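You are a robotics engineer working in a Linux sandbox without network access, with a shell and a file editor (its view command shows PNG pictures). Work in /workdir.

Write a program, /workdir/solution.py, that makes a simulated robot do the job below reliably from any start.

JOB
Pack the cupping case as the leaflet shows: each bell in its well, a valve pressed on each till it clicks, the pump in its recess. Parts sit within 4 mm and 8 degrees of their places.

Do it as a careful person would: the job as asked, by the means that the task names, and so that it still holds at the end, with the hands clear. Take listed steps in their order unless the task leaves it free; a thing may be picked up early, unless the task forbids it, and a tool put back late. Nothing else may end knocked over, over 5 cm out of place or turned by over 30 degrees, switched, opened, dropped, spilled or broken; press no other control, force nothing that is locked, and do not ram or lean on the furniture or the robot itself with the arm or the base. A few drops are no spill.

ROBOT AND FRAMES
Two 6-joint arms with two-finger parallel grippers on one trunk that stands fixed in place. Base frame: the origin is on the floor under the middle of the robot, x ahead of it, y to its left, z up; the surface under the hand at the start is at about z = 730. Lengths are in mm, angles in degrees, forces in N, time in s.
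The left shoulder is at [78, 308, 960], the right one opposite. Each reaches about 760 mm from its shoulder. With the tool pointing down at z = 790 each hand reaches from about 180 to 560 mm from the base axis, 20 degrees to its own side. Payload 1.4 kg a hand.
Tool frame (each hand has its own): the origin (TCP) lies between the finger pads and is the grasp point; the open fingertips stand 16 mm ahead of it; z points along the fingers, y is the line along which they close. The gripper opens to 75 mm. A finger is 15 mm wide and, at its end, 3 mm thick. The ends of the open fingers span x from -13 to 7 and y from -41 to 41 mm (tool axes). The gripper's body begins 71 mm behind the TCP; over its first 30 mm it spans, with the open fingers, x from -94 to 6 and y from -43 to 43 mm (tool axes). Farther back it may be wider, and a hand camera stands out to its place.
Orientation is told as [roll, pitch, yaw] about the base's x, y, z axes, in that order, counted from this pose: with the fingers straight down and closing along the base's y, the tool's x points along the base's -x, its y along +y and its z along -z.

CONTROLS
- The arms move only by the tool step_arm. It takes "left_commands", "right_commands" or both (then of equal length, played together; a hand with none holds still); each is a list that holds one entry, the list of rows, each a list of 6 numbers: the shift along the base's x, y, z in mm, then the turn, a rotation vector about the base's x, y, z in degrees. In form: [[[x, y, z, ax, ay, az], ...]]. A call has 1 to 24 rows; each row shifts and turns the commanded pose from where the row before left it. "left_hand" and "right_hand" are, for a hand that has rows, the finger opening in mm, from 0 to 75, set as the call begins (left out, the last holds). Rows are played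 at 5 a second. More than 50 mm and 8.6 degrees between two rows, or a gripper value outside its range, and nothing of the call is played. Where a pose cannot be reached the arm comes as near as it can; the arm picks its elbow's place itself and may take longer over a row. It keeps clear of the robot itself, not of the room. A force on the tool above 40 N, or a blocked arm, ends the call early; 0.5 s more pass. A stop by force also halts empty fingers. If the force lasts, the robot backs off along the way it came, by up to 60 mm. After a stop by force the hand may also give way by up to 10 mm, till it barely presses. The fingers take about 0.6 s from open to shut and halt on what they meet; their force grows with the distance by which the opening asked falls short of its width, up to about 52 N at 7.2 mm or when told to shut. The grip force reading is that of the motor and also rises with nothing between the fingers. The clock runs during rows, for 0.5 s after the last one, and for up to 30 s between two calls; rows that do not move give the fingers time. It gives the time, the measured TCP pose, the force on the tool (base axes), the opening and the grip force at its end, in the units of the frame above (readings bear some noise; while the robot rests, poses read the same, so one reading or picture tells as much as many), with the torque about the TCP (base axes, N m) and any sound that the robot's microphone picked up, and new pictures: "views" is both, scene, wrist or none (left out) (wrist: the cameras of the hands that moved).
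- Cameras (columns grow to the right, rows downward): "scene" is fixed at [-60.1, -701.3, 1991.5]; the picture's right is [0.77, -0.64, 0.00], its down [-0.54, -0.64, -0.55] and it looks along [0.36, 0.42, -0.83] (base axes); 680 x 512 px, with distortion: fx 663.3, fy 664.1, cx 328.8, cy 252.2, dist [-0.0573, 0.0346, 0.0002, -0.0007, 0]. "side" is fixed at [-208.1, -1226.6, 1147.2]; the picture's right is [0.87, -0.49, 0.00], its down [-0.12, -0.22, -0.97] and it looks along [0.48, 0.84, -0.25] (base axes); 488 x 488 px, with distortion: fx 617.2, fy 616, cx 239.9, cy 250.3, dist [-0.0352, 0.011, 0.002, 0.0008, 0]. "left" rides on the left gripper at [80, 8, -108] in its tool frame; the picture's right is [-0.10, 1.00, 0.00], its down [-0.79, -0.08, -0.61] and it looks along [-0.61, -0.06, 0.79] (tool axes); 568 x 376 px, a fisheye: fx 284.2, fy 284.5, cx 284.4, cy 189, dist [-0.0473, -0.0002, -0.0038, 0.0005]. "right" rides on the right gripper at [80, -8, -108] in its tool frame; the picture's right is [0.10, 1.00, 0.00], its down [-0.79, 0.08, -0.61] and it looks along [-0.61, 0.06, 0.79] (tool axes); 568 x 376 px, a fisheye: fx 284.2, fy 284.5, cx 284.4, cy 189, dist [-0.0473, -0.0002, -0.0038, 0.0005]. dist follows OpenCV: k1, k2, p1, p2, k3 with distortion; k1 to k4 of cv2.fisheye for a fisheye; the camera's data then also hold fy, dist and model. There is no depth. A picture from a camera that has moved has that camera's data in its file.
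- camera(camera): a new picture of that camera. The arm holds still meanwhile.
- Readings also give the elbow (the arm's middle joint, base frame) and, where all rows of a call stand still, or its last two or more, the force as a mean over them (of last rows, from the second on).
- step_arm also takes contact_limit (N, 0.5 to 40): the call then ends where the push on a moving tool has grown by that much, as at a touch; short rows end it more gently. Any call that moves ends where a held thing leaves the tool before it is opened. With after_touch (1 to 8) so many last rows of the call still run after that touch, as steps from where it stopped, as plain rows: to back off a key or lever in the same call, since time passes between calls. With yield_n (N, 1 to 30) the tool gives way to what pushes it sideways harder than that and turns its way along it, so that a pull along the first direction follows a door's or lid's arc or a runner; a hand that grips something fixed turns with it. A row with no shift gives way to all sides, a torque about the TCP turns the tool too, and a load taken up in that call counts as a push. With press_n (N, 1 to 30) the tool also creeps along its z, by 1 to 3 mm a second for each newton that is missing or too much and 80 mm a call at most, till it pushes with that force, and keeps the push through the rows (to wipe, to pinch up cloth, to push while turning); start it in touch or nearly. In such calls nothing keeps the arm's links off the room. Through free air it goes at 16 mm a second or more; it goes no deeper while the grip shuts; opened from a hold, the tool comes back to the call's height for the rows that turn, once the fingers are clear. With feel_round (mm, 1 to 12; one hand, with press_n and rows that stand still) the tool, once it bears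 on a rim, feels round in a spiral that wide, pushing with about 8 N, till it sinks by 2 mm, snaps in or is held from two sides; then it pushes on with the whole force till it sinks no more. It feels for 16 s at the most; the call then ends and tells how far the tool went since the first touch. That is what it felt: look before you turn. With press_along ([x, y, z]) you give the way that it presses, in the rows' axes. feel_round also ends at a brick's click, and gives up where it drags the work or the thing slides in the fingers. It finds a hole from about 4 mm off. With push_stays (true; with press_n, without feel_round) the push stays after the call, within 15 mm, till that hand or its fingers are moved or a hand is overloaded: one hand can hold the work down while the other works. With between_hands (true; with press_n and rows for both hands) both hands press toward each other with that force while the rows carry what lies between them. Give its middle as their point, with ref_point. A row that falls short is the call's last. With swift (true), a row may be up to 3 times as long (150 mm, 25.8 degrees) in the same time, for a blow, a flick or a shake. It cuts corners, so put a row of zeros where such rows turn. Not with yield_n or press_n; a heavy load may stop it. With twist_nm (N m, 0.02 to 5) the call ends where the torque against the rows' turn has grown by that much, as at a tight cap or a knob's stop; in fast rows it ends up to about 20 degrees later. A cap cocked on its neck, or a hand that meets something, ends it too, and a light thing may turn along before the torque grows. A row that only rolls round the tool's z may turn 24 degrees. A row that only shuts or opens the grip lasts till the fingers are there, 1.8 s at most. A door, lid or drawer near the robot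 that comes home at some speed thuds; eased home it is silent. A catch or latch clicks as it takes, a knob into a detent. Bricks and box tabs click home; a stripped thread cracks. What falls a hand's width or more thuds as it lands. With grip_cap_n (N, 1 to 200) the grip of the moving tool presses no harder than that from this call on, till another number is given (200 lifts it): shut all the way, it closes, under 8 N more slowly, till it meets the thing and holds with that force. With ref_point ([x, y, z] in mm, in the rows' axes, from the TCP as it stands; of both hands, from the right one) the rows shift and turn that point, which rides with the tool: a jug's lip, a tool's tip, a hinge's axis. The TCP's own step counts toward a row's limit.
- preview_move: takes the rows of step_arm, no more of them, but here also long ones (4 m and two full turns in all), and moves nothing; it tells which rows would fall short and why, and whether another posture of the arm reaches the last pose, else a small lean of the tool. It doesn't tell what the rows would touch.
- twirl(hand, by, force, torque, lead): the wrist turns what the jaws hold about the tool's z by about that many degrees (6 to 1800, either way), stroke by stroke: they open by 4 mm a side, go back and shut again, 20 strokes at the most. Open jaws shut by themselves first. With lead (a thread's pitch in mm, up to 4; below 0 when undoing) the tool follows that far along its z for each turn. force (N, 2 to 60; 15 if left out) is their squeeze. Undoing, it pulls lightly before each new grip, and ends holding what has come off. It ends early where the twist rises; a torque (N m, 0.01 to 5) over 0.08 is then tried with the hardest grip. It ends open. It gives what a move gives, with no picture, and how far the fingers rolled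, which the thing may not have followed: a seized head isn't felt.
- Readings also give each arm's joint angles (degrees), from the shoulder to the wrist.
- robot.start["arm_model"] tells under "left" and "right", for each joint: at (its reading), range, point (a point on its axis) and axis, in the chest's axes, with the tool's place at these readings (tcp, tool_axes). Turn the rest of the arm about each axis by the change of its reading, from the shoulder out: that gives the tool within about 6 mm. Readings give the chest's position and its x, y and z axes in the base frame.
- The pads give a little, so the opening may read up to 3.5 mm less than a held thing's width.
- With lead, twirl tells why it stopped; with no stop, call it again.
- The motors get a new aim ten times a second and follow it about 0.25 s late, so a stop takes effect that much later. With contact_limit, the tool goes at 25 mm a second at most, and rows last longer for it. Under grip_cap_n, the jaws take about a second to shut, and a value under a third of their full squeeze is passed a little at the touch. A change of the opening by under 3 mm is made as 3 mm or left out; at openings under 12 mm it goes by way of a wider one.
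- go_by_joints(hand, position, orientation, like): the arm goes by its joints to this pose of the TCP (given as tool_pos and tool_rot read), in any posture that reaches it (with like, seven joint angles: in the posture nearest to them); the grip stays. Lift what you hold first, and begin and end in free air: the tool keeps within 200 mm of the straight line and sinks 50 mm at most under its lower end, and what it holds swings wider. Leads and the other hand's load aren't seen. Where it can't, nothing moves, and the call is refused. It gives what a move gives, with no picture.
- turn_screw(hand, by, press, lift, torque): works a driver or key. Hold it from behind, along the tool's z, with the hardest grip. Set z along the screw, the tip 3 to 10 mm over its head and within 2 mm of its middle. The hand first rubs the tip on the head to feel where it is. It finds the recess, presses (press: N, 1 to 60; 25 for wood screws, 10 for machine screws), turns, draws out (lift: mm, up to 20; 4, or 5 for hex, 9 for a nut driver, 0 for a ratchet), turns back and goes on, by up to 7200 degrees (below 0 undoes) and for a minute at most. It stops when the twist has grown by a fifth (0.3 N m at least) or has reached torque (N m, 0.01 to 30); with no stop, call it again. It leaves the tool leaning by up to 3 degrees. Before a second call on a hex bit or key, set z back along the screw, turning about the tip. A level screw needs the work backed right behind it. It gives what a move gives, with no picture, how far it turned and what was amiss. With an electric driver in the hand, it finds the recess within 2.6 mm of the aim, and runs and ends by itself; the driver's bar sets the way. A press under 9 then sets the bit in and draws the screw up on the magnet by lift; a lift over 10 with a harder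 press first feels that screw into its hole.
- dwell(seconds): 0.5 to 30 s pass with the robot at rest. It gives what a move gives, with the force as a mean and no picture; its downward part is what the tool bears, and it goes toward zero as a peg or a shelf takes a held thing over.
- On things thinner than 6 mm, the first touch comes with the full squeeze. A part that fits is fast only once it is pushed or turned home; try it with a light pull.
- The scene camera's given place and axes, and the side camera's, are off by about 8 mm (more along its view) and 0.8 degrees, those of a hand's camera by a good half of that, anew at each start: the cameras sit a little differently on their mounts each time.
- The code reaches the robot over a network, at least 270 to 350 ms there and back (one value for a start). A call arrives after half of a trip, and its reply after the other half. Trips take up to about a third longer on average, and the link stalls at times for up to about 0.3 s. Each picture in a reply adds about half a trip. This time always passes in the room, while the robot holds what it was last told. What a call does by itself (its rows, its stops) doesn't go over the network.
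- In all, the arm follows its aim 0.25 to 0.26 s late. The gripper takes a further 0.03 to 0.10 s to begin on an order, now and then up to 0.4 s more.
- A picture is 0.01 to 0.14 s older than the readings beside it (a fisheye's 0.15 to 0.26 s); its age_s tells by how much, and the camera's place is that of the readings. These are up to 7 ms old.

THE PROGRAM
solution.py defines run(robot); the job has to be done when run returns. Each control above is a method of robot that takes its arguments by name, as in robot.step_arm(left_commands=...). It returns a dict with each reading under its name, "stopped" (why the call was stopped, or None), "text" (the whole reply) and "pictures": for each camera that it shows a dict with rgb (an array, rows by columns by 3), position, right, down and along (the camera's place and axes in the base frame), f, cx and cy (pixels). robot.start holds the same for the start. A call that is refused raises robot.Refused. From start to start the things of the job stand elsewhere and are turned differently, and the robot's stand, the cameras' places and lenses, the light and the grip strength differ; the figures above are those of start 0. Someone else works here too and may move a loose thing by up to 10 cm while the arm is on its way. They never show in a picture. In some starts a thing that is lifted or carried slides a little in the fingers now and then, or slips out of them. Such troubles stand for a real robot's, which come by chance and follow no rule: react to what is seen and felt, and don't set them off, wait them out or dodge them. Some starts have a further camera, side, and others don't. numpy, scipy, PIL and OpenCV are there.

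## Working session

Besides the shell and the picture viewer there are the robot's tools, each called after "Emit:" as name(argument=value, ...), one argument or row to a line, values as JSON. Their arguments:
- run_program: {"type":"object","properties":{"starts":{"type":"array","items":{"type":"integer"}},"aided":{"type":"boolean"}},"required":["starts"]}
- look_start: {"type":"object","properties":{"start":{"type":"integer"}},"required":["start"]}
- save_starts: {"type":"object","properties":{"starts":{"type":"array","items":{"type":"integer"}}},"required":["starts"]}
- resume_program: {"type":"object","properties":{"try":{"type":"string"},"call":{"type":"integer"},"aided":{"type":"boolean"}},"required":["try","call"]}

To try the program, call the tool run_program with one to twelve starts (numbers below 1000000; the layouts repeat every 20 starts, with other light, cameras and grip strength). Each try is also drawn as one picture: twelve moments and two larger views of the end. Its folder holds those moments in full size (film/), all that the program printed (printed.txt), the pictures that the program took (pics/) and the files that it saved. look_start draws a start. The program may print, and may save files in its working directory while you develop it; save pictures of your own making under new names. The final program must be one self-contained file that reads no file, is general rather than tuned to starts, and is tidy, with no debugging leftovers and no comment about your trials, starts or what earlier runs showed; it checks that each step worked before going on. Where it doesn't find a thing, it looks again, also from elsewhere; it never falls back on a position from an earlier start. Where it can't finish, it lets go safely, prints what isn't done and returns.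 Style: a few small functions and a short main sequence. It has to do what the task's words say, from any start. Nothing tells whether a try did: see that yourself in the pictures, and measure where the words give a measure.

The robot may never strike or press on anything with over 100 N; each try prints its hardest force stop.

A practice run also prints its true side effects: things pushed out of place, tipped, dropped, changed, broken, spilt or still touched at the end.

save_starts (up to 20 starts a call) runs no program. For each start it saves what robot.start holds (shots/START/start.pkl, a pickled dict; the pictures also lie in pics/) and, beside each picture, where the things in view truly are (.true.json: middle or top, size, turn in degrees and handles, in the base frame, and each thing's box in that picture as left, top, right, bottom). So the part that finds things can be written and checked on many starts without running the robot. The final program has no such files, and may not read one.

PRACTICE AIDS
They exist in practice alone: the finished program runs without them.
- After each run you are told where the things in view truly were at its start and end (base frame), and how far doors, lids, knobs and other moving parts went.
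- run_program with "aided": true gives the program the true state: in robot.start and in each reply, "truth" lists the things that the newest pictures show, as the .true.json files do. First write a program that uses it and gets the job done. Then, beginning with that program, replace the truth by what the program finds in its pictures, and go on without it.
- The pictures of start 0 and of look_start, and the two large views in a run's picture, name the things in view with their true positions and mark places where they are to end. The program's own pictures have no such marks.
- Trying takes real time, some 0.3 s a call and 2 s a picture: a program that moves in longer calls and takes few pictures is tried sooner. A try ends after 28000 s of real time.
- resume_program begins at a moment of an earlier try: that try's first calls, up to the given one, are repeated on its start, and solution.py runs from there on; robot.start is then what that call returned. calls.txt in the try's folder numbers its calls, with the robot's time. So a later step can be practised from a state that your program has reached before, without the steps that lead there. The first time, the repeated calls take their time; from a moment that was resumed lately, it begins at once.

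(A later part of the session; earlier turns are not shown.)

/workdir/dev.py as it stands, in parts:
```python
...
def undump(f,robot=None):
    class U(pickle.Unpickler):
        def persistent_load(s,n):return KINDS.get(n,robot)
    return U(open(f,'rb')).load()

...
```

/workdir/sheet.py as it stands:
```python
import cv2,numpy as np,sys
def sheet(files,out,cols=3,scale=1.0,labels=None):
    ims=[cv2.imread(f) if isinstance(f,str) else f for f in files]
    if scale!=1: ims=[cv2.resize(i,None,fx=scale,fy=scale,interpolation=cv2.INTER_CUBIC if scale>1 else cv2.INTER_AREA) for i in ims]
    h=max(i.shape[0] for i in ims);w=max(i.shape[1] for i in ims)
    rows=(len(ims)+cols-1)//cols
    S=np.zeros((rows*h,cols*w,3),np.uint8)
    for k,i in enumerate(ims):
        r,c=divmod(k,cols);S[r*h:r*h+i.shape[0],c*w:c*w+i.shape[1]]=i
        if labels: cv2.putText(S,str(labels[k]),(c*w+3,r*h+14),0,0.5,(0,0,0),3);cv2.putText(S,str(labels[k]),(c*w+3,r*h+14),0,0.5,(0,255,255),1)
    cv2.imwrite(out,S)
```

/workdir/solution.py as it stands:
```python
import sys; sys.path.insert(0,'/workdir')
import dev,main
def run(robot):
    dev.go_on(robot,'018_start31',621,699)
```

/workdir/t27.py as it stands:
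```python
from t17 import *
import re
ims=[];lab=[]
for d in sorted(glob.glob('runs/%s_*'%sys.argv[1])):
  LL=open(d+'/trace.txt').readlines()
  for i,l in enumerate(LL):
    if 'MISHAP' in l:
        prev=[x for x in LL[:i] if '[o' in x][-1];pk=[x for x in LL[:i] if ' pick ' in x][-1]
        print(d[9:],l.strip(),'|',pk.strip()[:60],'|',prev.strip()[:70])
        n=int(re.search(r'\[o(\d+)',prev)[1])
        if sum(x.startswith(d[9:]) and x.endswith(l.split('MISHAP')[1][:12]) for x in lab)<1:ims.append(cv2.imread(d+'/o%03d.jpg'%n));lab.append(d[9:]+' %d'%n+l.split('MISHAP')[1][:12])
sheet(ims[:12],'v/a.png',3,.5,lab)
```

```bash
cd /workdir; cut -c1-200 runs/019_start31/trace.txt | grep -v ' low ' | grep -v '  packed'
```

```text
#749   sits pump 6 [-0.1  9.4  0.1] 
#749 map [455.9  45.5] 16 [0, 0, 0, 0, 0] 
#749 SNAP 
#749 plan 32.0 0.0 61.51 
#751 pick pump left 62 True [384.   47.2 758. ] 120 0.64 [ 0.6 -1.1  0.4  0.3] [o008]
#757   shut 31.0 [ 0.4 -0.3 -1.6 -0.  -0.1 -0.1] F[-1.3, 1.3, 0.9] 
#760   held 41 0.48 [ 0.6 -2.4 -0.4] slid 41 0.49 [ 0.9 -2.3 -0.9] F[1.4, -2.5, -1.4] 
#760   case (43, 0.86) [0.2 1.7 0.8 0.  0.  0.2] [o010]
#768   entered (0, 0) -0.64 
#772   case (56, 0.79) [-0.4 -0.7  0.5  0.1  0.  -0.2] [o011]
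#823   sits pump 4 [ 0.1 10.2  0.1] 
#823 map [455.5  46. ] 16 [0, 0, 0, 0, 0] 
#823 SNAP 
#823 plan 32.0 0.0 84.89 
#825 pick pump left 85 False [384.3  50.1 759.2] 119 0.69 [ 0.  -1.8 -0.6 -0.5] [o020]
#831   shut 31.0 [-0.8  0.2 -1.8 -0.3 -0.3 -0.3] F[1.7, -1.2, 0.4] 
#834   held 47 0.57 [-0.2 -2.9 -0.1] slid 47 0.57 [ 0.1 -3.1 -0.2] F[1.8, 0.3, 0.1] 
#842   down [ 1. -0.  0.] 0.76 F[-0.3, -0.5, 4.5] 
#844 plan 32.0 0.0 0.48 
#846 pick pump left 0 True [430.6 350.5 750. ] 157 0.92 [-2.3 -4.1 -0.1  1. ] [o022]
#852   shut 31.0 [-1.4 -0.2 -0.6  0.2 -0.4  0.1] F[-0.2, -0.2, 0.8] 
#855   held 47 0.53 [-2.1  0.1  0.5] slid 49 0.63 [ 6.4 -9.4  3.3] F[-0.3, 0.5, -0.7] 
#855   case (33, 0.77) [ 0.5  0.4  0.5 -0.   0.   0. ] [o024]
#861   entered (0, 0) 0.17 
#865   case (50, 0.78) [-0.5  0.2  0.3  0.  -0.  -0. ] [o025]
#916   sits pump 7 [ 0.  -0.2  0.1] 
#916 map [455.4  45.2] 17 [0, 0, 0, 0, 0] 
```

```bash
cd /workdir && cat t17.py; python3 - <<'E'
from t17 import *
d='runs/019_start31'
for n in 9,21,23:
    v,parts,_=undump(d+'/o%03d.pkl'%n);T=parts[0][1];print(n,T[:3,:3].round(2).tolist(),np.degrees(np.arcsin(T[2,1])))
sheet([cv2.imread(d+'/o%03d.jpg'%n) for n in (8,9,11,21,23,25)],'v/a.png',3,.55,list(map(str,(8,9,11,21,23,25))))
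E
```

```text
from dev import *
from sheet import sheet
import re
def show(v,edges,T,r=2,half=75,s=3):
    P=np.vstack([apply(T,e.points) for e in edges((inv(T)@v.pose)[:3,3])]);c=(v.project(P).min(0)+v.project(P).max(0))/2
    M=np.array([[s,0,s*(half-c[0])],[0,s,s*(half-c[1])]]);im=cv2.warpAffine(v.picture['rgb'][...,::-1],M,(2*half*s,)*2,flags=cv2.INTER_CUBIC)
    for e in edges((inv(T)@v.pose)[:3,3]):
        if not len(e.points):continue
        p,nn,off,ins=trace(v,T,e,r)
        good={tuple(x) for x,o in zip(p,off) if abs(o)<.9};fnd={tuple(x) for x in p}
        for x,i in zip(apply(T,e.points),ins):
            if i:cv2.circle(im,tuple(np.int32((M@np.r_[v.project(x),1])*16).tolist()),20,(0,200,0) if tuple(x) in good else (0,140,255) if tuple(x) in fnd else (0,0,255),-1,cv2.LINE_AA,4)
    return im
if __name__=='__main__':
  ims=[]
  for d,ks in ('012_start6',(0,3,6,9)),('012_start9',(0,2,4,6)):
    ns=[int(re.search(r'\[o(\d+)',l)[1]) for l in open(f'runs/{d}/trace.txt') if 'held' in l]
    for k in ks:
        v,parts,_=undump('runs/%s/o%03d.pkl'%(d,ns[k]));ims.append(show(v,parts[0][0].edges,parts[0][1],half=85,s=2))
  sheet(ims,'v/a.png',4,1.1)
9 [[-0.01, 1.0, -0.03], [-0.01, -0.03, -1.0], [-1.0, -0.0, 0.01]] -0.2791688671984907
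21 [[0.01, 0.01, 1.0], [0.01, 1.0, -0.01], [-1.0, 0.01, 0.01]] 0.5966684014583261
23 [[-0.01, 1.0, -0.02], [-0.0, -0.02, -1.0], [-1.0, -0.01, 0.0]] -0.492033633656917
```

View /workdir/v/a.png

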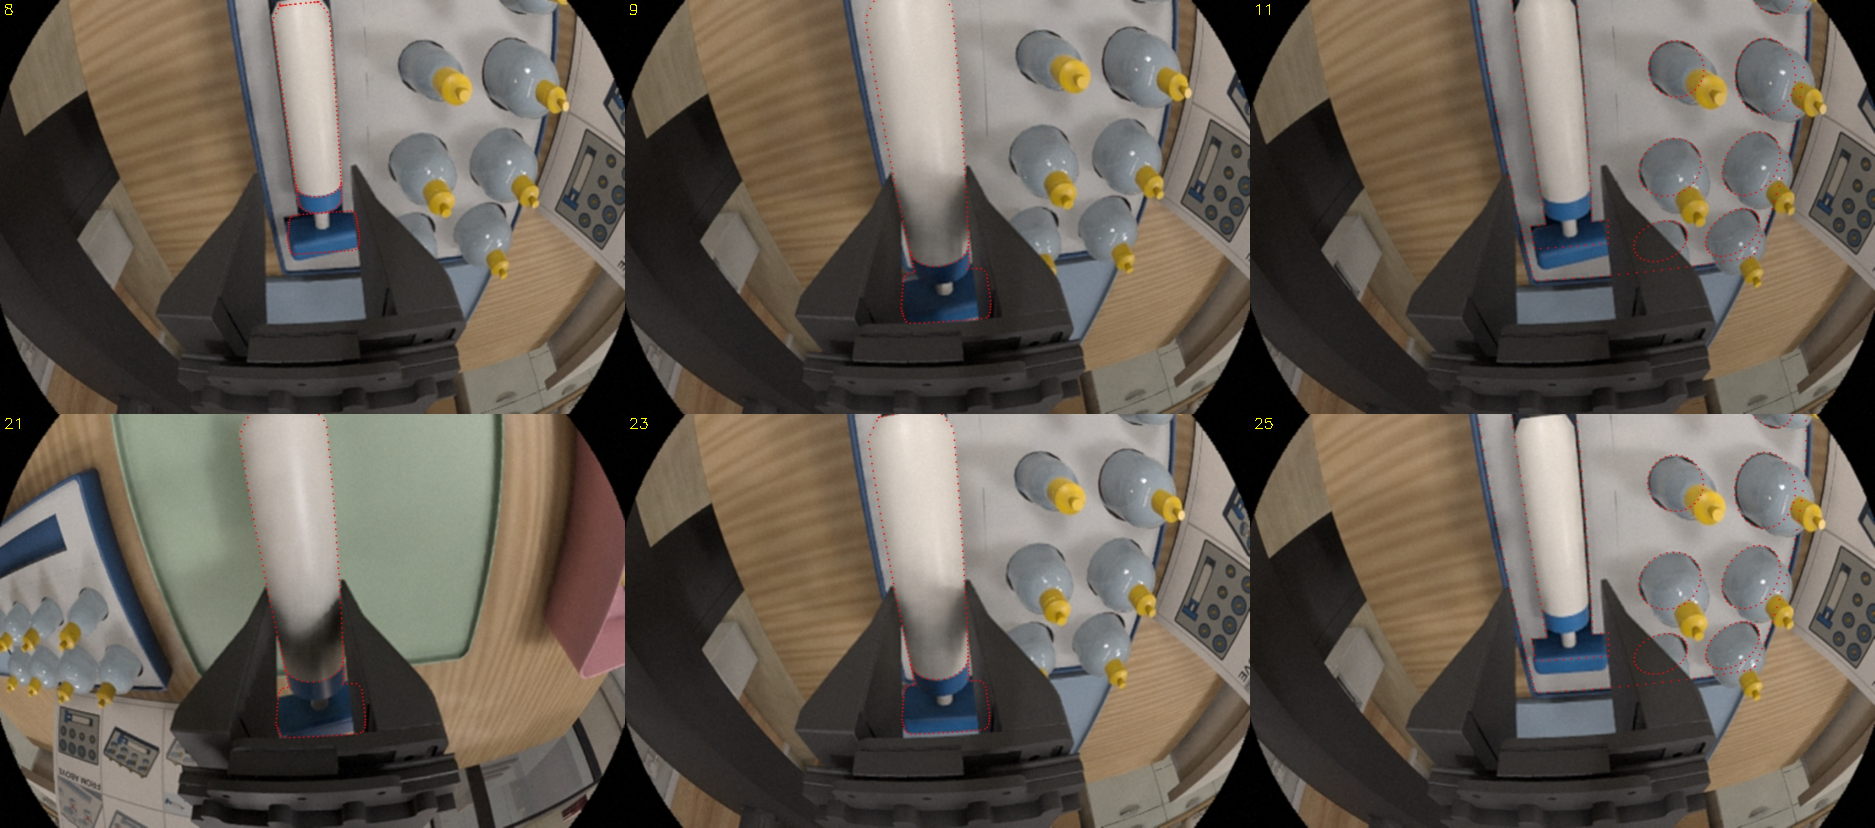

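```bash
cd /workdir && cat build.sh && cp -r src src_c5 && cp sol_dev.py solution.py && cat solution.py && python3 stub.py 7 2>&1 | tail -3
```

```text
cat src/p[0-9].py > main.py
import sys; sys.path.insert(0,'/workdir')
import dev,main
def run(robot):
    main.run(dev.wrap(robot))
#586   case (100, 1.0) [0. 0. 0. 0. 0. 0.] [o116]
#586   packed 100 1.0 [0. 0. 0.] [o117]
833.7500000000298 587 17
```

Emit:
run_program(
  starts=[40,43,44,47,49,51,52,53,54,55,57,58],
  aided=true,
)

```text
start 40: the program ran to its end; ended at 1212 s after 751 calls; force stops 0; side effects: none; picture: runs/020_start40/film.png
truly, at the start (base frame, mm): cupping case middle [480.0, -100.0, 744.0], turned -90.0 degrees; medium cupping bell middle [480.0, 218.0, 766.0], turned -10.0 degrees; large cupping bell middle [345.0, 154.0, 766.0], turned 147.0 degrees; large cupping bell middle [550.0, 291.0, 766.0], turned 0.0 degrees; large cupping bell middle [450.0, 119.0, 766.0], turned 0.0 degrees; small cupping bell middle [548.0, 93.0, 766.0], turned -124.0 degrees; small cupping bell middle [432.0, 278.0, 766.0], turned -17.0 degrees; medium cupping bell middle [550.0, 205.0, 766.0], turned 0.0 degrees; medium cupping bell middle [412.0, 378.0, 762.0], turned -72.0 degrees; hand pump middle [376.0, -398.0, 750.0], turned 92.0 degrees; cup valve middle [551.0, -341.0, 742.0], turned -69.0 degrees; cup valve middle [442.0, -334.0, 742.0], turned -146.0 degrees; cup valve middle [521.0, -427.0, 742.0], turned -167.0 degrees; cup valve middle [562.0, -521.0, 743.0], turned 145.0 degrees; cup valve middle [311.0, -124.0, 738.0], turned 160.0 degrees; cup valve middle [512.0, -346.0, 743.0], turned -178.0 degrees
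truly, at the end (base frame, mm): cupping case middle [481.0, -100.0, 744.0], turned -90.0 degrees; medium cupping bell middle [482.0, -134.0, 767.0], turned -45.0 degrees; large cupping bell middle [552.0, -64.0, 767.0], turned 115.0 degrees; large cupping bell middle [552.0, -206.0, 767.0], turned -50.0 degrees; large cupping bell middle [552.0, -134.0, 767.0], turned -16.0 degrees; small cupping bell middle [483.0, -65.0, 767.0], turned -140.0 degrees; small cupping bell middle [483.0, 7.0, 767.0], turned -47.0 degrees; medium cupping bell middle [553.0, 5.0, 767.0], turned -17.0 degrees; medium cupping bell middle [482.0, -204.0, 767.0], turned -140.0 degrees; hand pump middle [409.0, -101.0, 758.0], turned -89.0 degrees; cup valve middle [552.0, -206.0, 801.0], turned 69.0 degrees; cup valve middle [482.0, -134.0, 801.0], turned 121.0 degrees; cup valve middle [552.0, -134.0, 801.0], turned 90.0 degrees; cup valve middle [483.0, -65.0, 801.0], turned 105.0 degrees; cup valve middle [482.0, -204.0, 801.0], turned 88.0 degrees; cup valve middle [553.0, 5.0, 801.0], turned -98.0 degrees
the case is packed

start 43: the program ran to its end; ended at 1424 s after 834 calls; force stops 0; side effects: none; picture: runs/020_start43/film.png
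truly, at the start (base frame, mm): cupping case middle [530.0, 50.0, 744.0], turned -90.0 degrees; medium cupping bell middle [373.0, 360.0, 766.0], turned -177.0 degrees; large cupping bell middle [400.0, 269.0, 766.0], turned 0.0 degrees; large cupping bell middle [624.0, 438.0, 766.0], turned 42.0 degrees; large cupping bell middle [500.0, 325.0, 766.0], turned -136.0 degrees; small cupping bell middle [576.0, 294.0, 766.0], turned 111.0 degrees; small cupping bell middle [462.0, 536.0, 762.0], turned 141.0 degrees; medium cupping bell middle [600.0, 355.0, 766.0], turned 0.0 degrees; medium cupping bell middle [389.0, 454.0, 766.0], turned 0.0 degrees; hand pump middle [417.0, -258.0, 750.0], turned 87.0 degrees; cup valve middle [591.0, -143.0, 742.0], turned -92.0 degrees; cup valve middle [479.0, -194.0, 742.0], turned 45.0 degrees; cup valve middle [586.0, -307.0, 742.0], turned 140.0 degrees; cup valve middle [613.0, -345.0, 745.0], turned 1.0 degrees; cup valve middle [355.0, -209.0, 742.0], turned 143.0 degrees; cup valve middle [568.0, -189.0, 742.0], turned -57.0 degrees
truly, at the end (base frame, mm): cupping case middle [529.0, 51.0, 744.0], turned -90.0 degrees; medium cupping bell middle [531.0, -54.0, 767.0], turned 107.0 degrees; large cupping bell middle [601.0, 86.0, 767.0], turned -16.0 degrees; large cupping bell middle [600.0, 17.0, 767.0], turned -21.0 degrees; large cupping bell middle [602.0, -55.0, 767.0], turned 166.0 degrees; small cupping bell middle [532.0, 157.0, 767.0], turned 98.0 degrees; small cupping bell middle [532.0, 86.0, 767.0], turned 25.0 degrees; medium cupping bell middle [602.0, 155.0, 767.0], turned -37.0 degrees; medium cupping bell middle [531.0, 16.0, 767.0], turned -63.0 degrees; hand pump middle [458.0, 52.0, 758.0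], turned -90.0 degrees; cup valve middle [532.0, 157.0, 801.0], turned -119.0 degrees; cup valve middle [602.0, 155.0, 801.0], turned -62.0 degrees; cup valve middle [600.0, 17.0, 801.0], turned 139.0 degrees; cup valve middle [532.0, 86.0, 801.0], turned 55.0 degrees; cup valve middle [602.0, -55.0, 801.0], turned -141.0 degrees; cup valve middle [531.0, -54.0, 801.0], turned 118.0 degrees
a medium bell is not where it was
no valve was found
the case is packed

start 44: the program ran to its end; ended at 1148 s after 741 calls; force stops 0; side effects: none; picture: runs/020_start44/film.png
truly, at the start (base frame, mm): cupping case middle [488.0, -102.0, 744.0], turned -90.0 degrees; medium cupping bell middle [358.0, 303.0, 766.0], turned -92.0 degrees; large cupping bell middle [342.0, 218.0, 766.0], turned -13.0 degrees; large cupping bell middle [550.0, 291.0, 766.0], turned 0.0 degrees; large cupping bell middle [450.0, 119.0, 766.0], turned 0.0 degrees; small cupping bell middle [534.0, 123.0, 766.0], turned -177.0 degrees; small cupping bell middle [332.0, 386.0, 762.0], turned -137.0 degrees; medium cupping bell middle [530.0, 204.0, 766.0], turned -53.0 degrees; medium cupping bell middle [418.0, 303.0, 766.0], turned -176.0 degrees; hand pump middle [365.0, -406.0, 750.0], turned 86.0 degrees; cup valve middle [531.0, -303.0, 742.0], turned 91.0 degrees; cup valve middle [462.0, -390.0, 742.0], turned 176.0 degrees; cup valve middle [525.0, -440.0, 742.0], turned 169.0 degrees; cup valve middle [560.0, -495.0, 745.0], turned 0.0 degrees; cup valve middle [401.0, -290.0, 742.0], turned -91.0 degrees; cup valve middle [284.0, -222.0, 738.0], turned -179.0 degrees
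truly, at the end (base frame, mm): cupping case middle [488.0, -102.0, 744.0], turned -90.0 degrees; medium cupping bell middle [490.0, -136.0, 767.0], turned -147.0 degrees; large cupping bell middle [561.0, -137.0, 767.0], turned -47.0 degrees; large cupping bell middle [559.0, -206.0, 767.0], turned -53.0 degrees; large cupping bell middle [559.0, -68.0, 767.0], turned -24.0 degrees; small cupping bell middle [490.0, 4.0, 767.0], turned 173.0 degrees; small cupping bell middle [489.0, -65.0, 767.0], turned 102.0 degrees; medium cupping bell middle [561.0, 4.0, 767.0], turned -70.0 degrees; medium cupping bell middle [488.0, -208.0, 767.0], turned 120.0 degrees; hand pump middle [416.0, -100.0, 758.0], turned -90.0 degrees; cup valve middle [488.0, -208.0, 801.0], turned 67.0 degrees; cup valve middle [561.0, -137.0, 801.0], turned 87.0 degrees; cup valve middle [561.0, 4.0, 801.0], turned 82.0 degrees; cup valve middle [559.0, -68.0, 801.0], turned 45.0 degrees; cup valve middle [489.0, -65.0, 801.0], turned 100.0 degrees; cup valve middle [490.0, 4.0, 801.0], turned 76.0 degrees
the case is packed

start 47: the program ran to its end; ended at 1265 s after 808 calls; force stops 0; side effects: none; picture: runs/020_start47/film.png
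truly, at the start (base frame, mm): cupping case middle [471.0, -99.0, 744.0], turned -92.0 degrees; medium cupping bell middle [389.0, 270.0, 766.0], turned 100.0 degrees; large cupping bell middle [300.0, 119.0, 766.0], turned 0.0 degrees; large cupping bell middle [500.0, 291.0, 766.0], turned 0.0 degrees; large cupping bell middle [400.0, 119.0, 766.0], turned 0.0 degrees; small cupping bell middle [466.0, 146.0, 766.0], turned -10.0 degrees; small cupping bell middle [417.0, 375.0, 762.0], turned -55.0 degrees; medium cupping bell middle [472.0, 207.0, 766.0], turned -176.0 degrees; medium cupping bell middle [309.0, 219.0, 766.0], turned -165.0 degrees; hand pump middle [315.0, -406.0, 750.0], turned 86.0 degrees; cup valve middle [285.0, -180.0, 738.0], turned -124.0 degrees; cup valve middle [508.0, -333.0, 743.0], turned -61.0 degrees; cup valve middle [465.0, -510.0, 742.0], turned 90.0 degrees; cup valve middle [510.0, -495.0, 745.0], turned 0.0 degrees; cup valve middle [376.0, -305.0, 743.0], turned -88.0 degrees; cup valve middle [465.0, -298.0, 743.0], turned -52.0 degrees
truly, at the end (base frame, mm): cupping case middle [471.0, -99.0, 744.0], turned -92.0 degrees; medium cupping bell middle [468.0, -204.0, 767.0], turned 47.0 degrees; large cupping bell middle [545.0, -67.0, 767.0], turned -24.0 degrees; large cupping bell middle [538.0, -207.0, 767.0], turned -60.0 degrees; large cupping bell middle [540.0, -137.0, 767.0], turned -23.0 degrees; small cupping bell middle [476.0, 7.0, 767.0], turned -21.0 degrees; small cupping bell middle [473.0, -65.0, 767.0], turned -149.0 degrees; medium cupping bell middle [549.0, 4.0, 767.0], turned 169.0 degrees; medium cupping bell middle [470.0, -135.0, 767.0], turned 141.0 degrees; hand pump middle [399.0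, -96.0, 758.0], turned -92.0 degrees; cup valve middle [470.0, -135.0, 801.0], turned -42.0 degrees; cup valve middle [476.0, 7.0, 801.0], turned -65.0 degrees; cup valve middle [549.0, 4.0, 801.0], turned 105.0 degrees; cup valve middle [545.0, -67.0, 801.0], turned 61.0 degrees; cup valve middle [540.0, -137.0, 801.0], turned -151.0 degrees; cup valve middle [468.0, -204.0, 801.0], turned -146.0 degrees
the case is packed

start 49: the program ran to its end; ended at 1168 s after 723 calls; force stops 0; side effects: none; picture: runs/020_start49/film.png
truly, at the start (base frame, mm): cupping case middle [389.0, -7.0, 744.0], turned -177.0 degrees; medium cupping bell middle [256.0, 469.0, 762.0], turned -61.0 degrees; large cupping bell middle [294.0, 278.0, 766.0], turned 114.0 degrees; large cupping bell middle [500.0, 391.0, 766.0], turned 0.0 degrees; large cupping bell middle [273.0, 366.0, 766.0], turned 98.0 degrees; small cupping bell middle [535.0, 204.0, 766.0], turned -8.0 degrees; small cupping bell middle [347.0, 388.0, 766.0], turned 7.0 degrees; medium cupping bell middle [500.0, 305.0, 766.0], turned 0.0 degrees; medium cupping bell middle [434.0, 201.0, 766.0], turned 111.0 degrees; hand pump middle [315.0, -306.0, 750.0], turned 86.0 degrees; cup valve middle [332.0, -155.0, 738.0], turned 176.0 degrees; cup valve middle [388.0, -219.0, 742.0], turned -116.0 degrees; cup valve middle [492.0, -361.0, 742.0], turned -38.0 degrees; cup valve middle [510.0, -395.0, 745.0], turned 0.0 degrees; cup valve middle [471.0, -189.0, 742.0], turned -16.0 degrees; cup valve middle [254.0, -215.0, 742.0], turned 51.0 degrees
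truly, at the end (base frame, mm): cupping case middle [389.0, -9.0, 744.0], turned -177.0 degrees; medium cupping bell middle [283.0, -16.0, 767.0], turned -95.0 degrees; large cupping bell middle [356.0, -82.0, 767.0], turned 126.0 degrees; large cupping bell middle [426.0, -79.0, 767.0], turned -58.0 degrees; large cupping bell middle [287.0, -84.0, 767.0], turned -8.0 degrees; small cupping bell middle [423.0, -9.0, 767.0], turned -36.0 degrees; small cupping bell middle [493.0, -5.0, 767.0], turned -56.0 degrees; medium cupping bell middle [353.0, -12.0, 767.0], turned -31.0 degrees; medium cupping bell middle [497.0, -75.0, 767.0], turned 94.0 degrees; hand pump middle [386.0, 65.0, 758.0], turned -177.0 degrees; cup valve middle [493.0, -5.0, 801.0], turned -137.0 degrees; cup valve middle [497.0, -75.0, 801.0], turned 80.0 degrees; cup valve middle [353.0, -12.0, 801.0], turned -129.0 degrees; cup valve middle [426.0, -79.0, 801.0], turned 45.0 degrees; cup valve middle [283.0, -16.0, 801.0], turned -89.0 degrees; cup valve middle [423.0, -9.0, 801.0], turned -125.0 degrees
the case is packed

start 51: the program ran to its end; ended at 1299 s after 786 calls; force stops 0; side effects: none; picture: runs/020_start51/film.png
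truly, at the start (base frame, mm): cupping case middle [447.0, 46.0, 744.0], turned -91.0 degrees; medium cupping bell middle [400.0, 410.0, 766.0], turned 77.0 degrees; large cupping bell middle [396.0, 287.0, 766.0], turned 172.0 degrees; large cupping bell middle [500.0, 441.0, 766.0], turned 0.0 degrees; large cupping bell middle [297.0, 360.0, 766.0], turned 25.0 degrees; small cupping bell middle [474.0, 336.0, 766.0], turned 7.0 degrees; small cupping bell middle [360.0, 528.0, 762.0], turned -13.0 degrees; medium cupping bell middle [535.0, 376.0, 766.0], turned 78.0 degrees; medium cupping bell middle [442.0, 520.0, 762.0], turned 51.0 degrees; hand pump middle [272.0, -194.0, 750.0], turned 93.0 degrees; cup valve middle [247.0, -36.0, 738.0], turned 79.0 degrees; cup valve middle [473.0, -161.0, 742.0], turned -99.0 degrees; cup valve middle [487.0, -270.0, 742.0], turned -94.0 degrees; cup valve middle [486.0, -313.0, 742.0], turned 139.0 degrees; cup valve middle [244.0, 10.0, 738.0], turned 126.0 degrees; cup valve middle [390.0, -234.0, 742.0], turned 59.0 degrees
truly, at the end (base frame, mm): cupping case middle [447.0, 46.0, 744.0], turned -91.0 degrees; medium cupping bell middle [522.0, 150.0, 767.0], turned 152.0 degrees; large cupping bell middle [520.0, 80.0, 767.0], turned 173.0 degrees; large cupping bell middle [517.0, 11.0, 767.0], turned -15.0 degrees; large cupping bell middle [518.0, -61.0, 767.0], turned -76.0 degrees; small cupping bell middle [451.0, 151.0, 767.0], turned -44.0 degrees; small cupping bell middle [449.0, 82.0, 767.0], turned 8.0 degrees; medium cupping bell middle [446.0, -59.0, 767.0], turned -15.0 degrees; medium cupping bell middle [447.0, 12.0, 767.0], turned 10.0 degrees; hand pump middle [374.0, 48.0, 758.0],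 turned -91.0 degrees; cup valve middle [451.0, 151.0, 801.0], turned -92.0 degrees; cup valve middle [446.0, -59.0, 801.0], turned -136.0 degrees; cup valve middle [522.0, 150.0, 801.0], turned -51.0 degrees; cup valve middle [518.0, -61.0, 801.0], turned 39.0 degrees; cup valve middle [449.0, 82.0, 801.0], turned -50.0 degrees; cup valve middle [447.0, 12.0, 801.0], turned -154.0 degrees
a pump does not seem to sit in its place
the case is packed

start 52: the program ran to its end; ended at 2051 s after 1285 calls; force stops 0; side effects: none; picture: runs/020_start52/film.png
truly, at the start (base frame, mm): cupping case middle [380.0, 100.0, 744.0], turned -90.0 degrees; medium cupping bell middle [233.0, 410.0, 766.0], turned 26.0 degrees; large cupping bell middle [377.0, 448.0, 766.0], turned -103.0 degrees; large cupping bell middle [470.0, 492.0, 766.0], turned 45.0 degrees; large cupping bell middle [260.0, 580.0, 762.0], turned 65.0 degrees; small cupping bell middle [450.0, 319.0, 766.0], turned 0.0 degrees; small cupping bell middle [370.0, 515.0, 766.0], turned 79.0 degrees; medium cupping bell middle [477.0, 389.0, 766.0], turned 98.0 degrees; medium cupping bell middle [356.0, 315.0, 766.0], turned 87.0 degrees; hand pump middle [272.0, -178.0, 750.0], turned 51.0 degrees; cup valve middle [393.0, -135.0, 742.0], turned 86.0 degrees; cup valve middle [434.0, -112.0, 742.0], turned -136.0 degrees; cup valve middle [432.0, -261.0, 742.0], turned -137.0 degrees; cup valve middle [446.0, -301.0, 745.0], turned 1.0 degrees; cup valve middle [232.0, 11.0, 738.0], turned -48.0 degrees; cup valve middle [230.0, -33.0, 738.0], turned -39.0 degrees
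truly, at the end (base frame, mm): cupping case middle [380.0, 100.0, 744.0], turned -90.0 degrees; medium cupping bell middle [382.0, -5.0, 767.0], turned -105.0 degrees; large cupping bell middle [452.0, 64.0, 767.0], turned -168.0 degrees; large cupping bell middle [451.0, 134.0, 767.0], turned 11.0 degrees; large cupping bell middle [452.0, -6.0, 767.0], turned -68.0 degrees; small cupping bell middle [381.0, 206.0, 767.0], turned -16.0 degrees; small cupping bell middle [381.0, 136.0, 767.0], turned 22.0 degrees; medium cupping bell middle [381.0, 67.0, 767.0], turned 37.0 degrees; medium cupping bell middle [452.0, 206.0, 767.0], turned 48.0 degrees; hand pump middle [310.0, 101.0, 758.0], turned -91.0 degrees; cup valve middle [381.0, 67.0, 801.0], turned -55.0 degrees; cup valve middle [452.0, 206.0, 801.0], turned -171.0 degrees; cup valve middle [452.0, 64.0, 801.0], turned 67.0 degrees; cup valve middle [451.0, 134.0, 801.0], turned 52.0 degrees; cup valve middle [381.0, 206.0, 801.0], turned 178.0 degrees; cup valve middle [381.0, 136.0, 801.0], turned 137.0 degrees
a large bell is not where it was
a valve is not where it was
a valve is not where it was
a valve did not go into its place
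the grip on a valve failed
the case is packed

start 53: the program ran to its end; ended at 1488 s after 881 calls; force stops 0; side effects: none; picture: runs/020_start53/film.png
truly, at the start (base frame, mm): cupping case middle [511.0, 122.0, 744.0], turned -85.0 degrees; medium cupping bell middle [456.0, 448.0, 766.0], turned 65.0 degrees; large cupping bell middle [368.0, 410.0, 766.0], turned 67.0 degrees; large cupping bell middle [575.0, 507.0, 766.0], turned -165.0 degrees; large cupping bell middle [452.0, 349.0, 766.0], turned 2.0 degrees; small cupping bell middle [555.0, 341.0, 766.0], turned 77.0 degrees; small cupping bell middle [328.0, 489.0, 766.0], turned -71.0 degrees; medium cupping bell middle [558.0, 410.0, 766.0], turned -1.0 degrees; medium cupping bell middle [405.0, 531.0, 766.0], turned -133.0 degrees; hand pump middle [365.0, -206.0, 750.0], turned 86.0 degrees; cup valve middle [444.0, -105.0, 742.0], turned -96.0 degrees; cup valve middle [559.0, -138.0, 742.0], turned 122.0 degrees; cup valve middle [516.0, -300.0, 742.0], turned -145.0 degrees; cup valve middle [553.0, -206.0, 742.0], turned 172.0 degrees; cup valve middle [555.0, -91.0, 742.0], turned 167.0 degrees; cup valve middle [308.0, -160.0, 742.0], turned -57.0 degrees
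truly, at the end (base frame, mm): cupping case middle [511.0, 123.0, 744.0], turned -85.0 degrees; medium cupping bell middle [573.0, 234.0, 767.0], turned 27.0 degrees; large cupping bell middle [580.0, 164.0, 767.0], turned 32.0 degrees; large cupping bell middle [593.0, 24.0, 767.0], turned 104.0 degrees; large cupping bell middle [586.0, 95.0, 767.0], turned 0.0 degrees; small cupping bell middle [509.0, 159.0, 767.0], turned 62.0 degrees; small cupping bell middle [504.0, 228.0, 767.0], turned -116.0 degrees; medium cupping bell middle [523.0, 17.0, 767.0], turned -53.0 degrees; medium cupping bell middle [515.0, 89.0, 767.0], turned 170.0 degrees; hand pump middle [441.0, 117.0, 758.0], turned -85.0 degrees; cup valve middle [593.0, 24.0, 801.0], turned -132.0 degrees; cup valve middle [523.0, 17.0, 801.0], turned -138.0 degrees; cup valve middle [586.0, 95.0, 801.0], turned 171.0 degrees; cup valve middle [573.0, 234.0, 801.0], turned -176.0 degrees; cup valve middle [515.0, 89.0, 801.0], turned -31.0 degrees; cup valve middle [509.0, 159.0, 801.0], turned 23.0 degrees
the grip on a valve failed
a valve is not where it was
the grip on a valve failed
the case is packed

start 54: the program ran to its end; ended at 1608 s after 962 calls; force stops 0; side effects: none; picture: runs/020_start54/film.png
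truly, at the start (base frame, mm): cupping case middle [386.0, -96.0, 744.0], turned -88.0 degrees; medium cupping bell middle [276.0, 176.0, 766.0], turned 15.0 degrees; large cupping bell middle [389.0, 376.0, 762.0], turned -15.0 degrees; large cupping bell middle [464.0, 289.0, 766.0], turned 79.0 degrees; large cupping bell middle [270.0, 271.0, 766.0], turned 115.0 degrees; small cupping bell middle [491.0, 217.0, 766.0], turned -75.0 degrees; small cupping bell middle [263.0, 382.0, 762.0], turned 11.0 degrees; medium cupping bell middle [433.0, 178.0, 766.0], turned 11.0 degrees; medium cupping bell middle [362.0, 218.0, 766.0], turned -139.0 degrees; hand pump middle [332.0, -318.0, 750.0], turned -178.0 degrees; cup valve middle [205.0, -334.0, 742.0], turned -26.0 degrees; cup valve middle [460.0, -375.0, 745.0], turned 0.0 degrees; cup valve middle [460.0, -435.0, 745.0], turned 0.0 degrees; cup valve middle [470.0, -524.0, 742.0], turned -61.0 degrees; cup valve middle [229.0, -201.0, 738.0], turned 179.0 degrees; cup valve middle [225.0, -139.0, 738.0], turned 66.0 degrees
truly, at the end (base frame, mm): cupping case middle [385.0, -96.0, 744.0], turned -88.0 degrees; medium cupping bell middle [387.0, -132.0, 767.0], turned -29.0 degrees; large cupping bell middle [458.0, -130.0, 767.0], turned -119.0 degrees; large cupping bell middle [456.0, -60.0, 767.0], turned 35.0 degrees; large cupping bell middle [462.0, -199.0, 767.0], turned 75.0 degrees; small cupping bell middle [383.0, 8.0, 767.0], turned -142.0 degrees; small cupping bell middle [385.0, -60.0, 767.0], turned 45.0 degrees; medium cupping bell middle [453.0, 12.0, 767.0], turned -4.0 degrees; medium cupping bell middle [390.0, -202.0, 767.0], turned -156.0 degrees; hand pump middle [333.0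, -319.0, 750.0], turned -178.0 degrees; cup valve middle [207.0, -333.0, 743.0], turned 62.0 degrees; cup valve middle [456.0, -60.0, 801.0], turned 44.0 degrees; cup valve middle [458.0, -130.0, 801.0], turned 61.0 degrees; cup valve middle [390.0, -202.0, 801.0], turned -149.0 degrees; cup valve middle [383.0, 8.0, 801.0], turned -32.0 degrees; cup valve middle [453.0, 12.0, 801.0], turned -117.0 degrees
a medium bell is not where it was
no valve is within reach
no valve is within reach
no valve is within reach
no valve is within reach
no valve is within reach
no valve is within reach
not packed: valve, pump

start 55: the program ran to its end; ended at 1088 s after 687 calls; force stops 0; side effects: none; picture: runs/020_start55/film.png
truly, at the start (base frame, mm): cupping case middle [455.0, 89.0, 744.0], turned 8.0 degrees; medium cupping bell middle [471.0, 573.0, 762.0], turned 142.0 degrees; large cupping bell middle [302.0, 579.0, 762.0], turned -103.0 degrees; large cupping bell middle [570.0, 456.0, 766.0], turned -32.0 degrees; large cupping bell middle [318.0, 389.0, 766.0], turned 51.0 degrees; small cupping bell middle [568.0, 269.0, 766.0], turned 90.0 degrees; small cupping bell middle [350.0, 475.0, 766.0], turned -1.0 degrees; medium cupping bell middle [523.0, 358.0, 766.0], turned -46.0 degrees; medium cupping bell middle [422.0, 277.0, 766.0], turned 51.0 degrees; hand pump middle [390.0, -163.0, 750.0], turned -79.0 degrees; cup valve middle [543.0, -102.0, 742.0], turned -87.0 degrees; cup valve middle [301.0, -84.0, 742.0], turned -97.0 degrees; cup valve middle [560.0, -235.0, 745.0], turned 0.0 degrees; cup valve middle [560.0, -295.0, 745.0], turned 0.0 degrees; cup valve middle [509.0, -90.0, 742.0], turned 70.0 degrees; cup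 valve middle [522.0, -187.0, 742.0], turned 147.0 degrees
truly, at the end (base frame, mm): cupping case middle [455.0, 89.0, 744.0], turned 8.0 degrees; medium cupping bell middle [557.0, 107.0, 767.0], turned 53.0 degrees; large cupping bell middle [478.0, 166.0, 767.0], turned 126.0 degrees; large cupping bell middle [547.0, 176.0, 767.0], turned -75.0 degrees; large cupping bell middle [409.0, 154.0, 767.0], turned -11.0 degrees; small cupping bell middle [419.0, 87.0, 767.0], turned 64.0 degrees; small cupping bell middle [349.0, 76.0, 767.0], turned -75.0 degrees; medium cupping bell middle [488.0, 97.0, 767.0], turned -77.0 degrees; medium cupping bell middle [339.0, 146.0, 767.0], turned 24.0 degrees; hand pump middle [464.0, 16.0, 758.0], turned 8.0 degrees; cup valve middle [339.0, 146.0, 801.0], turned -59.0 degrees; cup valve middle [419.0, 87.0, 801.0], turned -81.0 degrees; cup valve middle [478.0, 166.0, 801.0], turned 137.0 degrees; cup valve middle [409.0, 154.0, 801.0], turned 50.0 degrees; cup valve middle [349.0, 76.0, 801.0], turned -52.0 degrees; cup valve middle [488.0, 97.0, 801.0], turned -93.0 degrees
a pump does not seem to sit in its place
the case is packed

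start 57: the program ran to its end; ended at 1222 s after 745 calls; force stops 0; side effects: none; picture: runs/020_start57/film.png
truly, at the start (base frame, mm): cupping case middle [339.0, -54.0, 744.0], turned -170.0 degrees; medium cupping bell middle [200.0, 420.0, 762.0], turned 4.0 degrees; large cupping bell middle [225.0, 194.0, 766.0], turned 76.0 degrees; large cupping bell middle [450.0, 341.0, 766.0], turned 0.0 degrees; large cupping bell middle [357.0, 267.0, 766.0], turned -33.0 degrees; small cupping bell middle [467.0, 145.0, 766.0], turned -167.0 degrees; small cupping bell middle [412.0, 148.0, 766.0], turned -166.0 degrees; medium cupping bell middle [450.0, 255.0, 766.0], turned 0.0 degrees; medium cupping bell middle [247.0, 288.0, 766.0], turned -91.0 degrees; hand pump middle [280.0, -354.0, 750.0], turned 88.0 degrees; cup valve middle [428.0, -280.0, 742.0], turned -179.0 degrees; cup valve middle [438.0, -327.0, 742.0], turned 29.0 degrees; cup valve middle [443.0, -366.0, 742.0], turned 125.0 degrees; cup valve middle [440.0, -457.0, 742.0], turned -177.0 degrees; cup valve middle [373.0, -325.0, 742.0], turned -174.0 degrees; cup valve middle [395.0, -238.0, 742.0], turned -116.0 degrees
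truly, at the end (base frame, mm): cupping case middle [339.0, -54.0, 744.0], turned -170.0 degrees; medium cupping bell middle [236.0, -74.0, 767.0], turned 8.0 degrees; large cupping bell middle [246.0, -143.0, 767.0], turned 156.0 degrees; large cupping bell middle [386.0, -120.0, 767.0], turned -55.0 degrees; large cupping bell middle [315.0, -131.0, 767.0], turned -92.0 degrees; small cupping bell middle [442.0, -39.0, 767.0], turned 170.0 degrees; small cupping bell middle [373.0, -52.0, 767.0], turned 166.0 degrees; medium cupping bell middle [454.0, -107.0, 767.0], turned -46.0 degrees; medium cupping bell middle [304.0, -62.0, 767.0], turned -72.0 degrees; hand pump middle [327.0, 17.0, 758.0], turned -170.0 degrees; cup valve middle [304.0, -62.0, 801.0], turned -16.0 degrees; cup valve middle [373.0, -52.0, 801.0], turned -141.0 degrees; cup valve middle [442.0, -39.0, 801.0], turned 67.0 degrees; cup valve middle [454.0, -107.0, 801.0], turned 81.0 degrees; cup valve middle [386.0, -120.0, 801.0], turned 11.0 degrees; cup valve middle [246.0, -143.0, 801.0], turned -128.0 degrees
a large bell is not where it was
the case is packed

start 58: the program ran to its end; ended at 1711 s after 961 calls; force stops 0; side effects: none; picture: runs/020_start58/film.png
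truly, at the start (base frame, mm): cupping case middle [397.0, 115.0, 744.0], turned -89.0 degrees; medium cupping bell middle [351.0, 438.0, 766.0], turned 90.0 degrees; large cupping bell middle [258.0, 331.0, 766.0], turned 13.0 degrees; large cupping bell middle [445.0, 524.0, 766.0], turned 33.0 degrees; large cupping bell middle [387.0, 368.0, 766.0], turned -151.0 degrees; small cupping bell middle [514.0, 332.0, 766.0], turned -72.0 degrees; small cupping bell middle [405.0, 453.0, 766.0], turned 177.0 degrees; medium cupping bell middle [478.0, 434.0, 766.0], turned 2.0 degrees; medium cupping bell middle [247.0, 410.0, 766.0], turned 169.0 degrees; hand pump middle [265.0, -206.0, 750.0], turned 86.0 degrees; cup valve middle [210.0, 7.0, 738.0], turned 11.0 degrees; cup valve middle [334.0, -104.0, 743.0], turned 121.0 degrees; cup valve middle [440.0, -233.0, 743.0], turned 173.0 degrees; cup valve middle [460.0, -295.0, 745.0], turned 0.0 degrees; cup valve middle [392.0, -95.0, 742.0], turned -109.0 degrees; cup valve middle [234.0, -44.0, 738.0], turned -99.0 degrees
truly, at the end (base frame, mm): cupping case middle [397.0, 115.0, 744.0], turned -89.0 degrees; medium cupping bell middle [398.0, 81.0, 767.0], turned 9.0 degrees; large cupping bell middle [468.0, 9.0, 767.0], turned -106.0 degrees; large cupping bell middle [468.0, 152.0, 767.0], turned -13.0 degrees; large cupping bell middle [468.0, 81.0, 767.0], turned 176.0 degrees; small cupping bell middle [397.0, 151.0, 767.0], turned -144.0 degrees; small cupping bell middle [396.0, 220.0, 767.0], turned 127.0 degrees; medium cupping bell middle [466.0, 222.0, 767.0], turned -50.0 degrees; medium cupping bell middle [398.0, 9.0, 767.0], turned 51.0 degrees; hand pump middle [324.0, 115.0, 758.0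], turned -89.0 degrees; cup valve middle [398.0, 9.0, 801.0], turned -160.0 degrees; cup valve middle [468.0, 81.0, 801.0], turned 72.0 degrees; cup valve middle [468.0, 9.0, 801.0], turned 52.0 degrees; cup valve middle [468.0, 152.0, 801.0], turned 49.0 degrees; cup valve middle [397.0, 151.0, 801.0], turned 57.0 degrees; cup valve middle [396.0, 220.0, 801.0], turned -8.0 degrees
no large bell was found
no large bell was found
a medium bell is not where it was
a valve is not where it was
the case is packed
```

```bash
cd /workdir; python3 t27.py 020; grep -n "map" runs/020_start58/trace.txt runs/020_start43/trace.txt runs/020_start54/trace.txt| cut -c1-120
```

```text
start43 #169 MISHAP a medium bell is not where it was | #166 pick medium bell left 5 True [362.3 375.4 763.9] 9 0.05 | #166 pick medium bell left 5 True [362.3 375.4 763.9] 9 0.05 [2.1 7.1 
start43 #663 MISHAP no valve was found | #637 pick valve left 3 True [359.6 179.6 739. ] 61 0.87 [ 3. | #662   packed 66 0.93 [ 0.5  1.  -0.8] [o160]
start51 #660 MISHAP a pump does not seem to sit in its place | #633 pick pump right 4 True [ 280.3 -196.2  747.7] 140 0.89  | #657   packed 24 0.49 [-0.4  0.8  1. ] [o121]
start52 #59 MISHAP a large bell is not where it was | #56 pick large bell left 1 True [370.7 443.9 764.9] 0 0.0 [  | #56 pick large bell left 1 True [370.7 443.9 764.9] 0 0.0 [ 0.  0.  0.
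start52 #357 MISHAP a valve is not where it was | #354 pick valve right 6 True [ 332.4 -219.9  743. ] 0 0.0 [0 | #354 pick valve right 6 True [ 332.4 -219.9  743. ] 0 0.0 [0. 0. 0. 0.
start52 #433 MISHAP a valve is not where it was | #430 pick valve right 6 True [ 364.8 -300.3  743. ] 25 0.33  | #430 pick valve right 6 True [ 364.8 -300.3  743. ] 25 0.33 [10.3  0.9
start52 #617 MISHAP a valve did not go into its place | #506 pick valve right 6 True [ 331.5 -229.2  743. ] 28 0.37  | #594   packed 23 0.79 [0.9 0.6 0.2] [o139]
start52 #1018 MISHAP the grip on a valve failed | #1007 pick valve left 26 False [222.1  12.2 738.6] 78 0.92 [ | #1007 pick valve left 26 False [222.1  12.2 738.6] 78 0.92 [ 0.1 -1.  
start53 #406 MISHAP the grip on a valve failed | #395 pick valve right 22 False [ 562.4 -100.7  742.5] 68 0.9 | #395 pick valve right 22 False [ 562.4 -100.7  742.5] 68 0.94 [ 1.8 -2
start53 #569 MISHAP a valve is not where it was | #566 pick valve right 13 False [ 449.7 -200.2  742.5] 26 0.3 | #566 pick valve right 13 False [ 449.7 -200.2  742.5] 26 0.33 [-6.5  2
start53 #632 MISHAP the grip on a valve failed | #621 pick valve right 20 False [ 440.3 -193.4  742.5] 29 0.3 | #621 pick valve right 20 False [ 440.3 -193.4  742.5] 29 0.36 [-0.5  0
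start54 #188 MISHAP a medium bell is not where it was | #185 pick medium bell left 5 True [345.2 219.7 763.7] 0 0.0  | #185 pick medium bell left 5 True [345.2 219.7 763.7] 0 0.0 [0. 0. 0. 
start54 #712 MISHAP no valve is within reach | #687 pick valve right 0 True [ 430.1 -392.1  743. ] 67 0.96  | #711   packed 68 1.0 [-1.2 -1.1 -0.5] [o169]
start54 #762 MISHAP no valve is within reach | #687 pick valve right 0 True [ 430.1 -392.1  743. ] 67 0.96  | #711   packed 68 1.0 [-1.2 -1.1 -0.5] [o169]
start54 #812 MISHAP no valve is within reach | #687 pick valve right 0 True [ 430.1 -392.1  743. ] 67 0.96  | #711   packed 68 1.0 [-1.2 -1.1 -0.5] [o169]
start54 #862 MISHAP no valve is within reach | #687 pick valve right 0 True [ 430.1 -392.1  743. ] 67 0.96  | #711   packed 68 1.0 [-1.2 -1.1 -0.5] [o169]
start54 #912 MISHAP no valve is within reach | #687 pick valve right 0 True [ 430.1 -392.1  743. ] 67 0.96  | #711   packed 68 1.0 [-1.2 -1.1 -0.5] [o169]
start54 #962 MISHAP no valve is within reach | #687 pick valve right 0 True [ 430.1 -392.1  743. ] 67 0.96  | #711   packed 68 1.0 [-1.2 -1.1 -0.5] [o169]
start55 #637 MISHAP a pump does not seem to sit in its place | #610 pick pump right 4 True [ 390.2 -161.   749.6] 132 0.91  | #634   packed 43 0.54 [-2.5 -1.7  0.1] [o146]
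start57 #59 MISHAP a large bell is not where it was | #56 pick large bell left 2 True [353.1 260.8 764.4] 0 0.0 [0 | #56 pick large bell left 2 True [353.1 260.8 764.4] 0 0.0 [0. 0. 0. 0.
start58 #97 MISHAP no large bell was found | #77 pick large bell left 1 True [371.3 368.  764.2] 147 0.68 | #96   packed 37 0.9 [-1.4  0.6 -0.1] [o038]
start58 #147 MISHAP no large bell was found | #77 pick large bell left 1 True [371.3 368.  764.2] 147 0.68 | #147   packed 0 0.0 [0. 0. 0.] [o052]
start58 #227 MISHAP a medium bell is not where it was | #224 pick medium bell left 1 True [335.2 438.7 763.8] 6 0.03 | #224 pick medium bell left 1 True [335.2 438.7 763.8] 6 0.03 [1.6 3.5 
start58 #441 MISHAP a valve is not where it was | #438 pick valve left 2 True [353.3 364.8 743. ] 24 0.35 [-10 | #438 pick valve left 2 True [353.3 364.8 743. ] 24 0.35 [-10.5  -4.5  
runs/020_start58/trace.txt:33:#54 map [379.9 114.1] 0 [1, 0, 0, 0, 0] 
runs/020_start58/trace.txt:90:#147 map [380.6 114.5] 2 [1, 0, 0, 0, 0] 
runs/020_start58/trace.txt:101:#197 map [380.3 114.9] 2 [0, 0, 0, 0, 0] 
runs/020_start58/trace.txt:129:#277 map [380.5 114.4] 3 [0, 0, 0, 0, 0] 
runs/020_start58/trace.txt:273:#491 map [380.2 114.4] 9 [0, 0, 0, 0, 0] 
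runs/020_start58/trace.txt:619:#961 map [380.1 114.4] 17 [0, 0, 0, 0, 0] 
runs/020_start43/trace.txt:57:#54 map [529.9  71.2] 0 [0, 0, 0, 0, 0] 
runs/020_start43/trace.txt:170:#219 map [530.5  71.4] 5 [0, 0, 0, 1, 0] 
runs/020_start43/trace.txt:535:#713 map [530.2  71.7] 15 [0, 0, 0, 0, 0] 
runs/020_start43/trace.txt:603:#834 map [529.8  72.1] 17 [0, 0, 0, 0, 0] 
runs/020_start54/trace.txt:41:#54 map [369.7 -93.6] 0 [0, 0, 0, 0, 0] 
runs/020_start54/trace.txt:175:#238 map [370.1 -93.4] 5 [0, 0, 0, 0, 0] 
runs/020_start54/trace.txt:601:#762 map [369.4 -93.3] 15 [0, 0, 0, 0, 0] 
runs/020_start54/trace.txt:604:#812 map [370.3 -96.5] 15 [0, 0, 0, 0, 0] 
runs/020_start54/trace.txt:607:#862 map [369.3 -92.4] 15 [0, 0, 0, 0, 0] 
runs/020_start54/trace.txt:610:#912 map [370.1 -95.8] 15 [0, 0, 0, 0, 0] 
runs/020_start54/trace.txt:613:#962 map [369.7 -92.8] 15 [0, 0, 0, 0, 0] 
```

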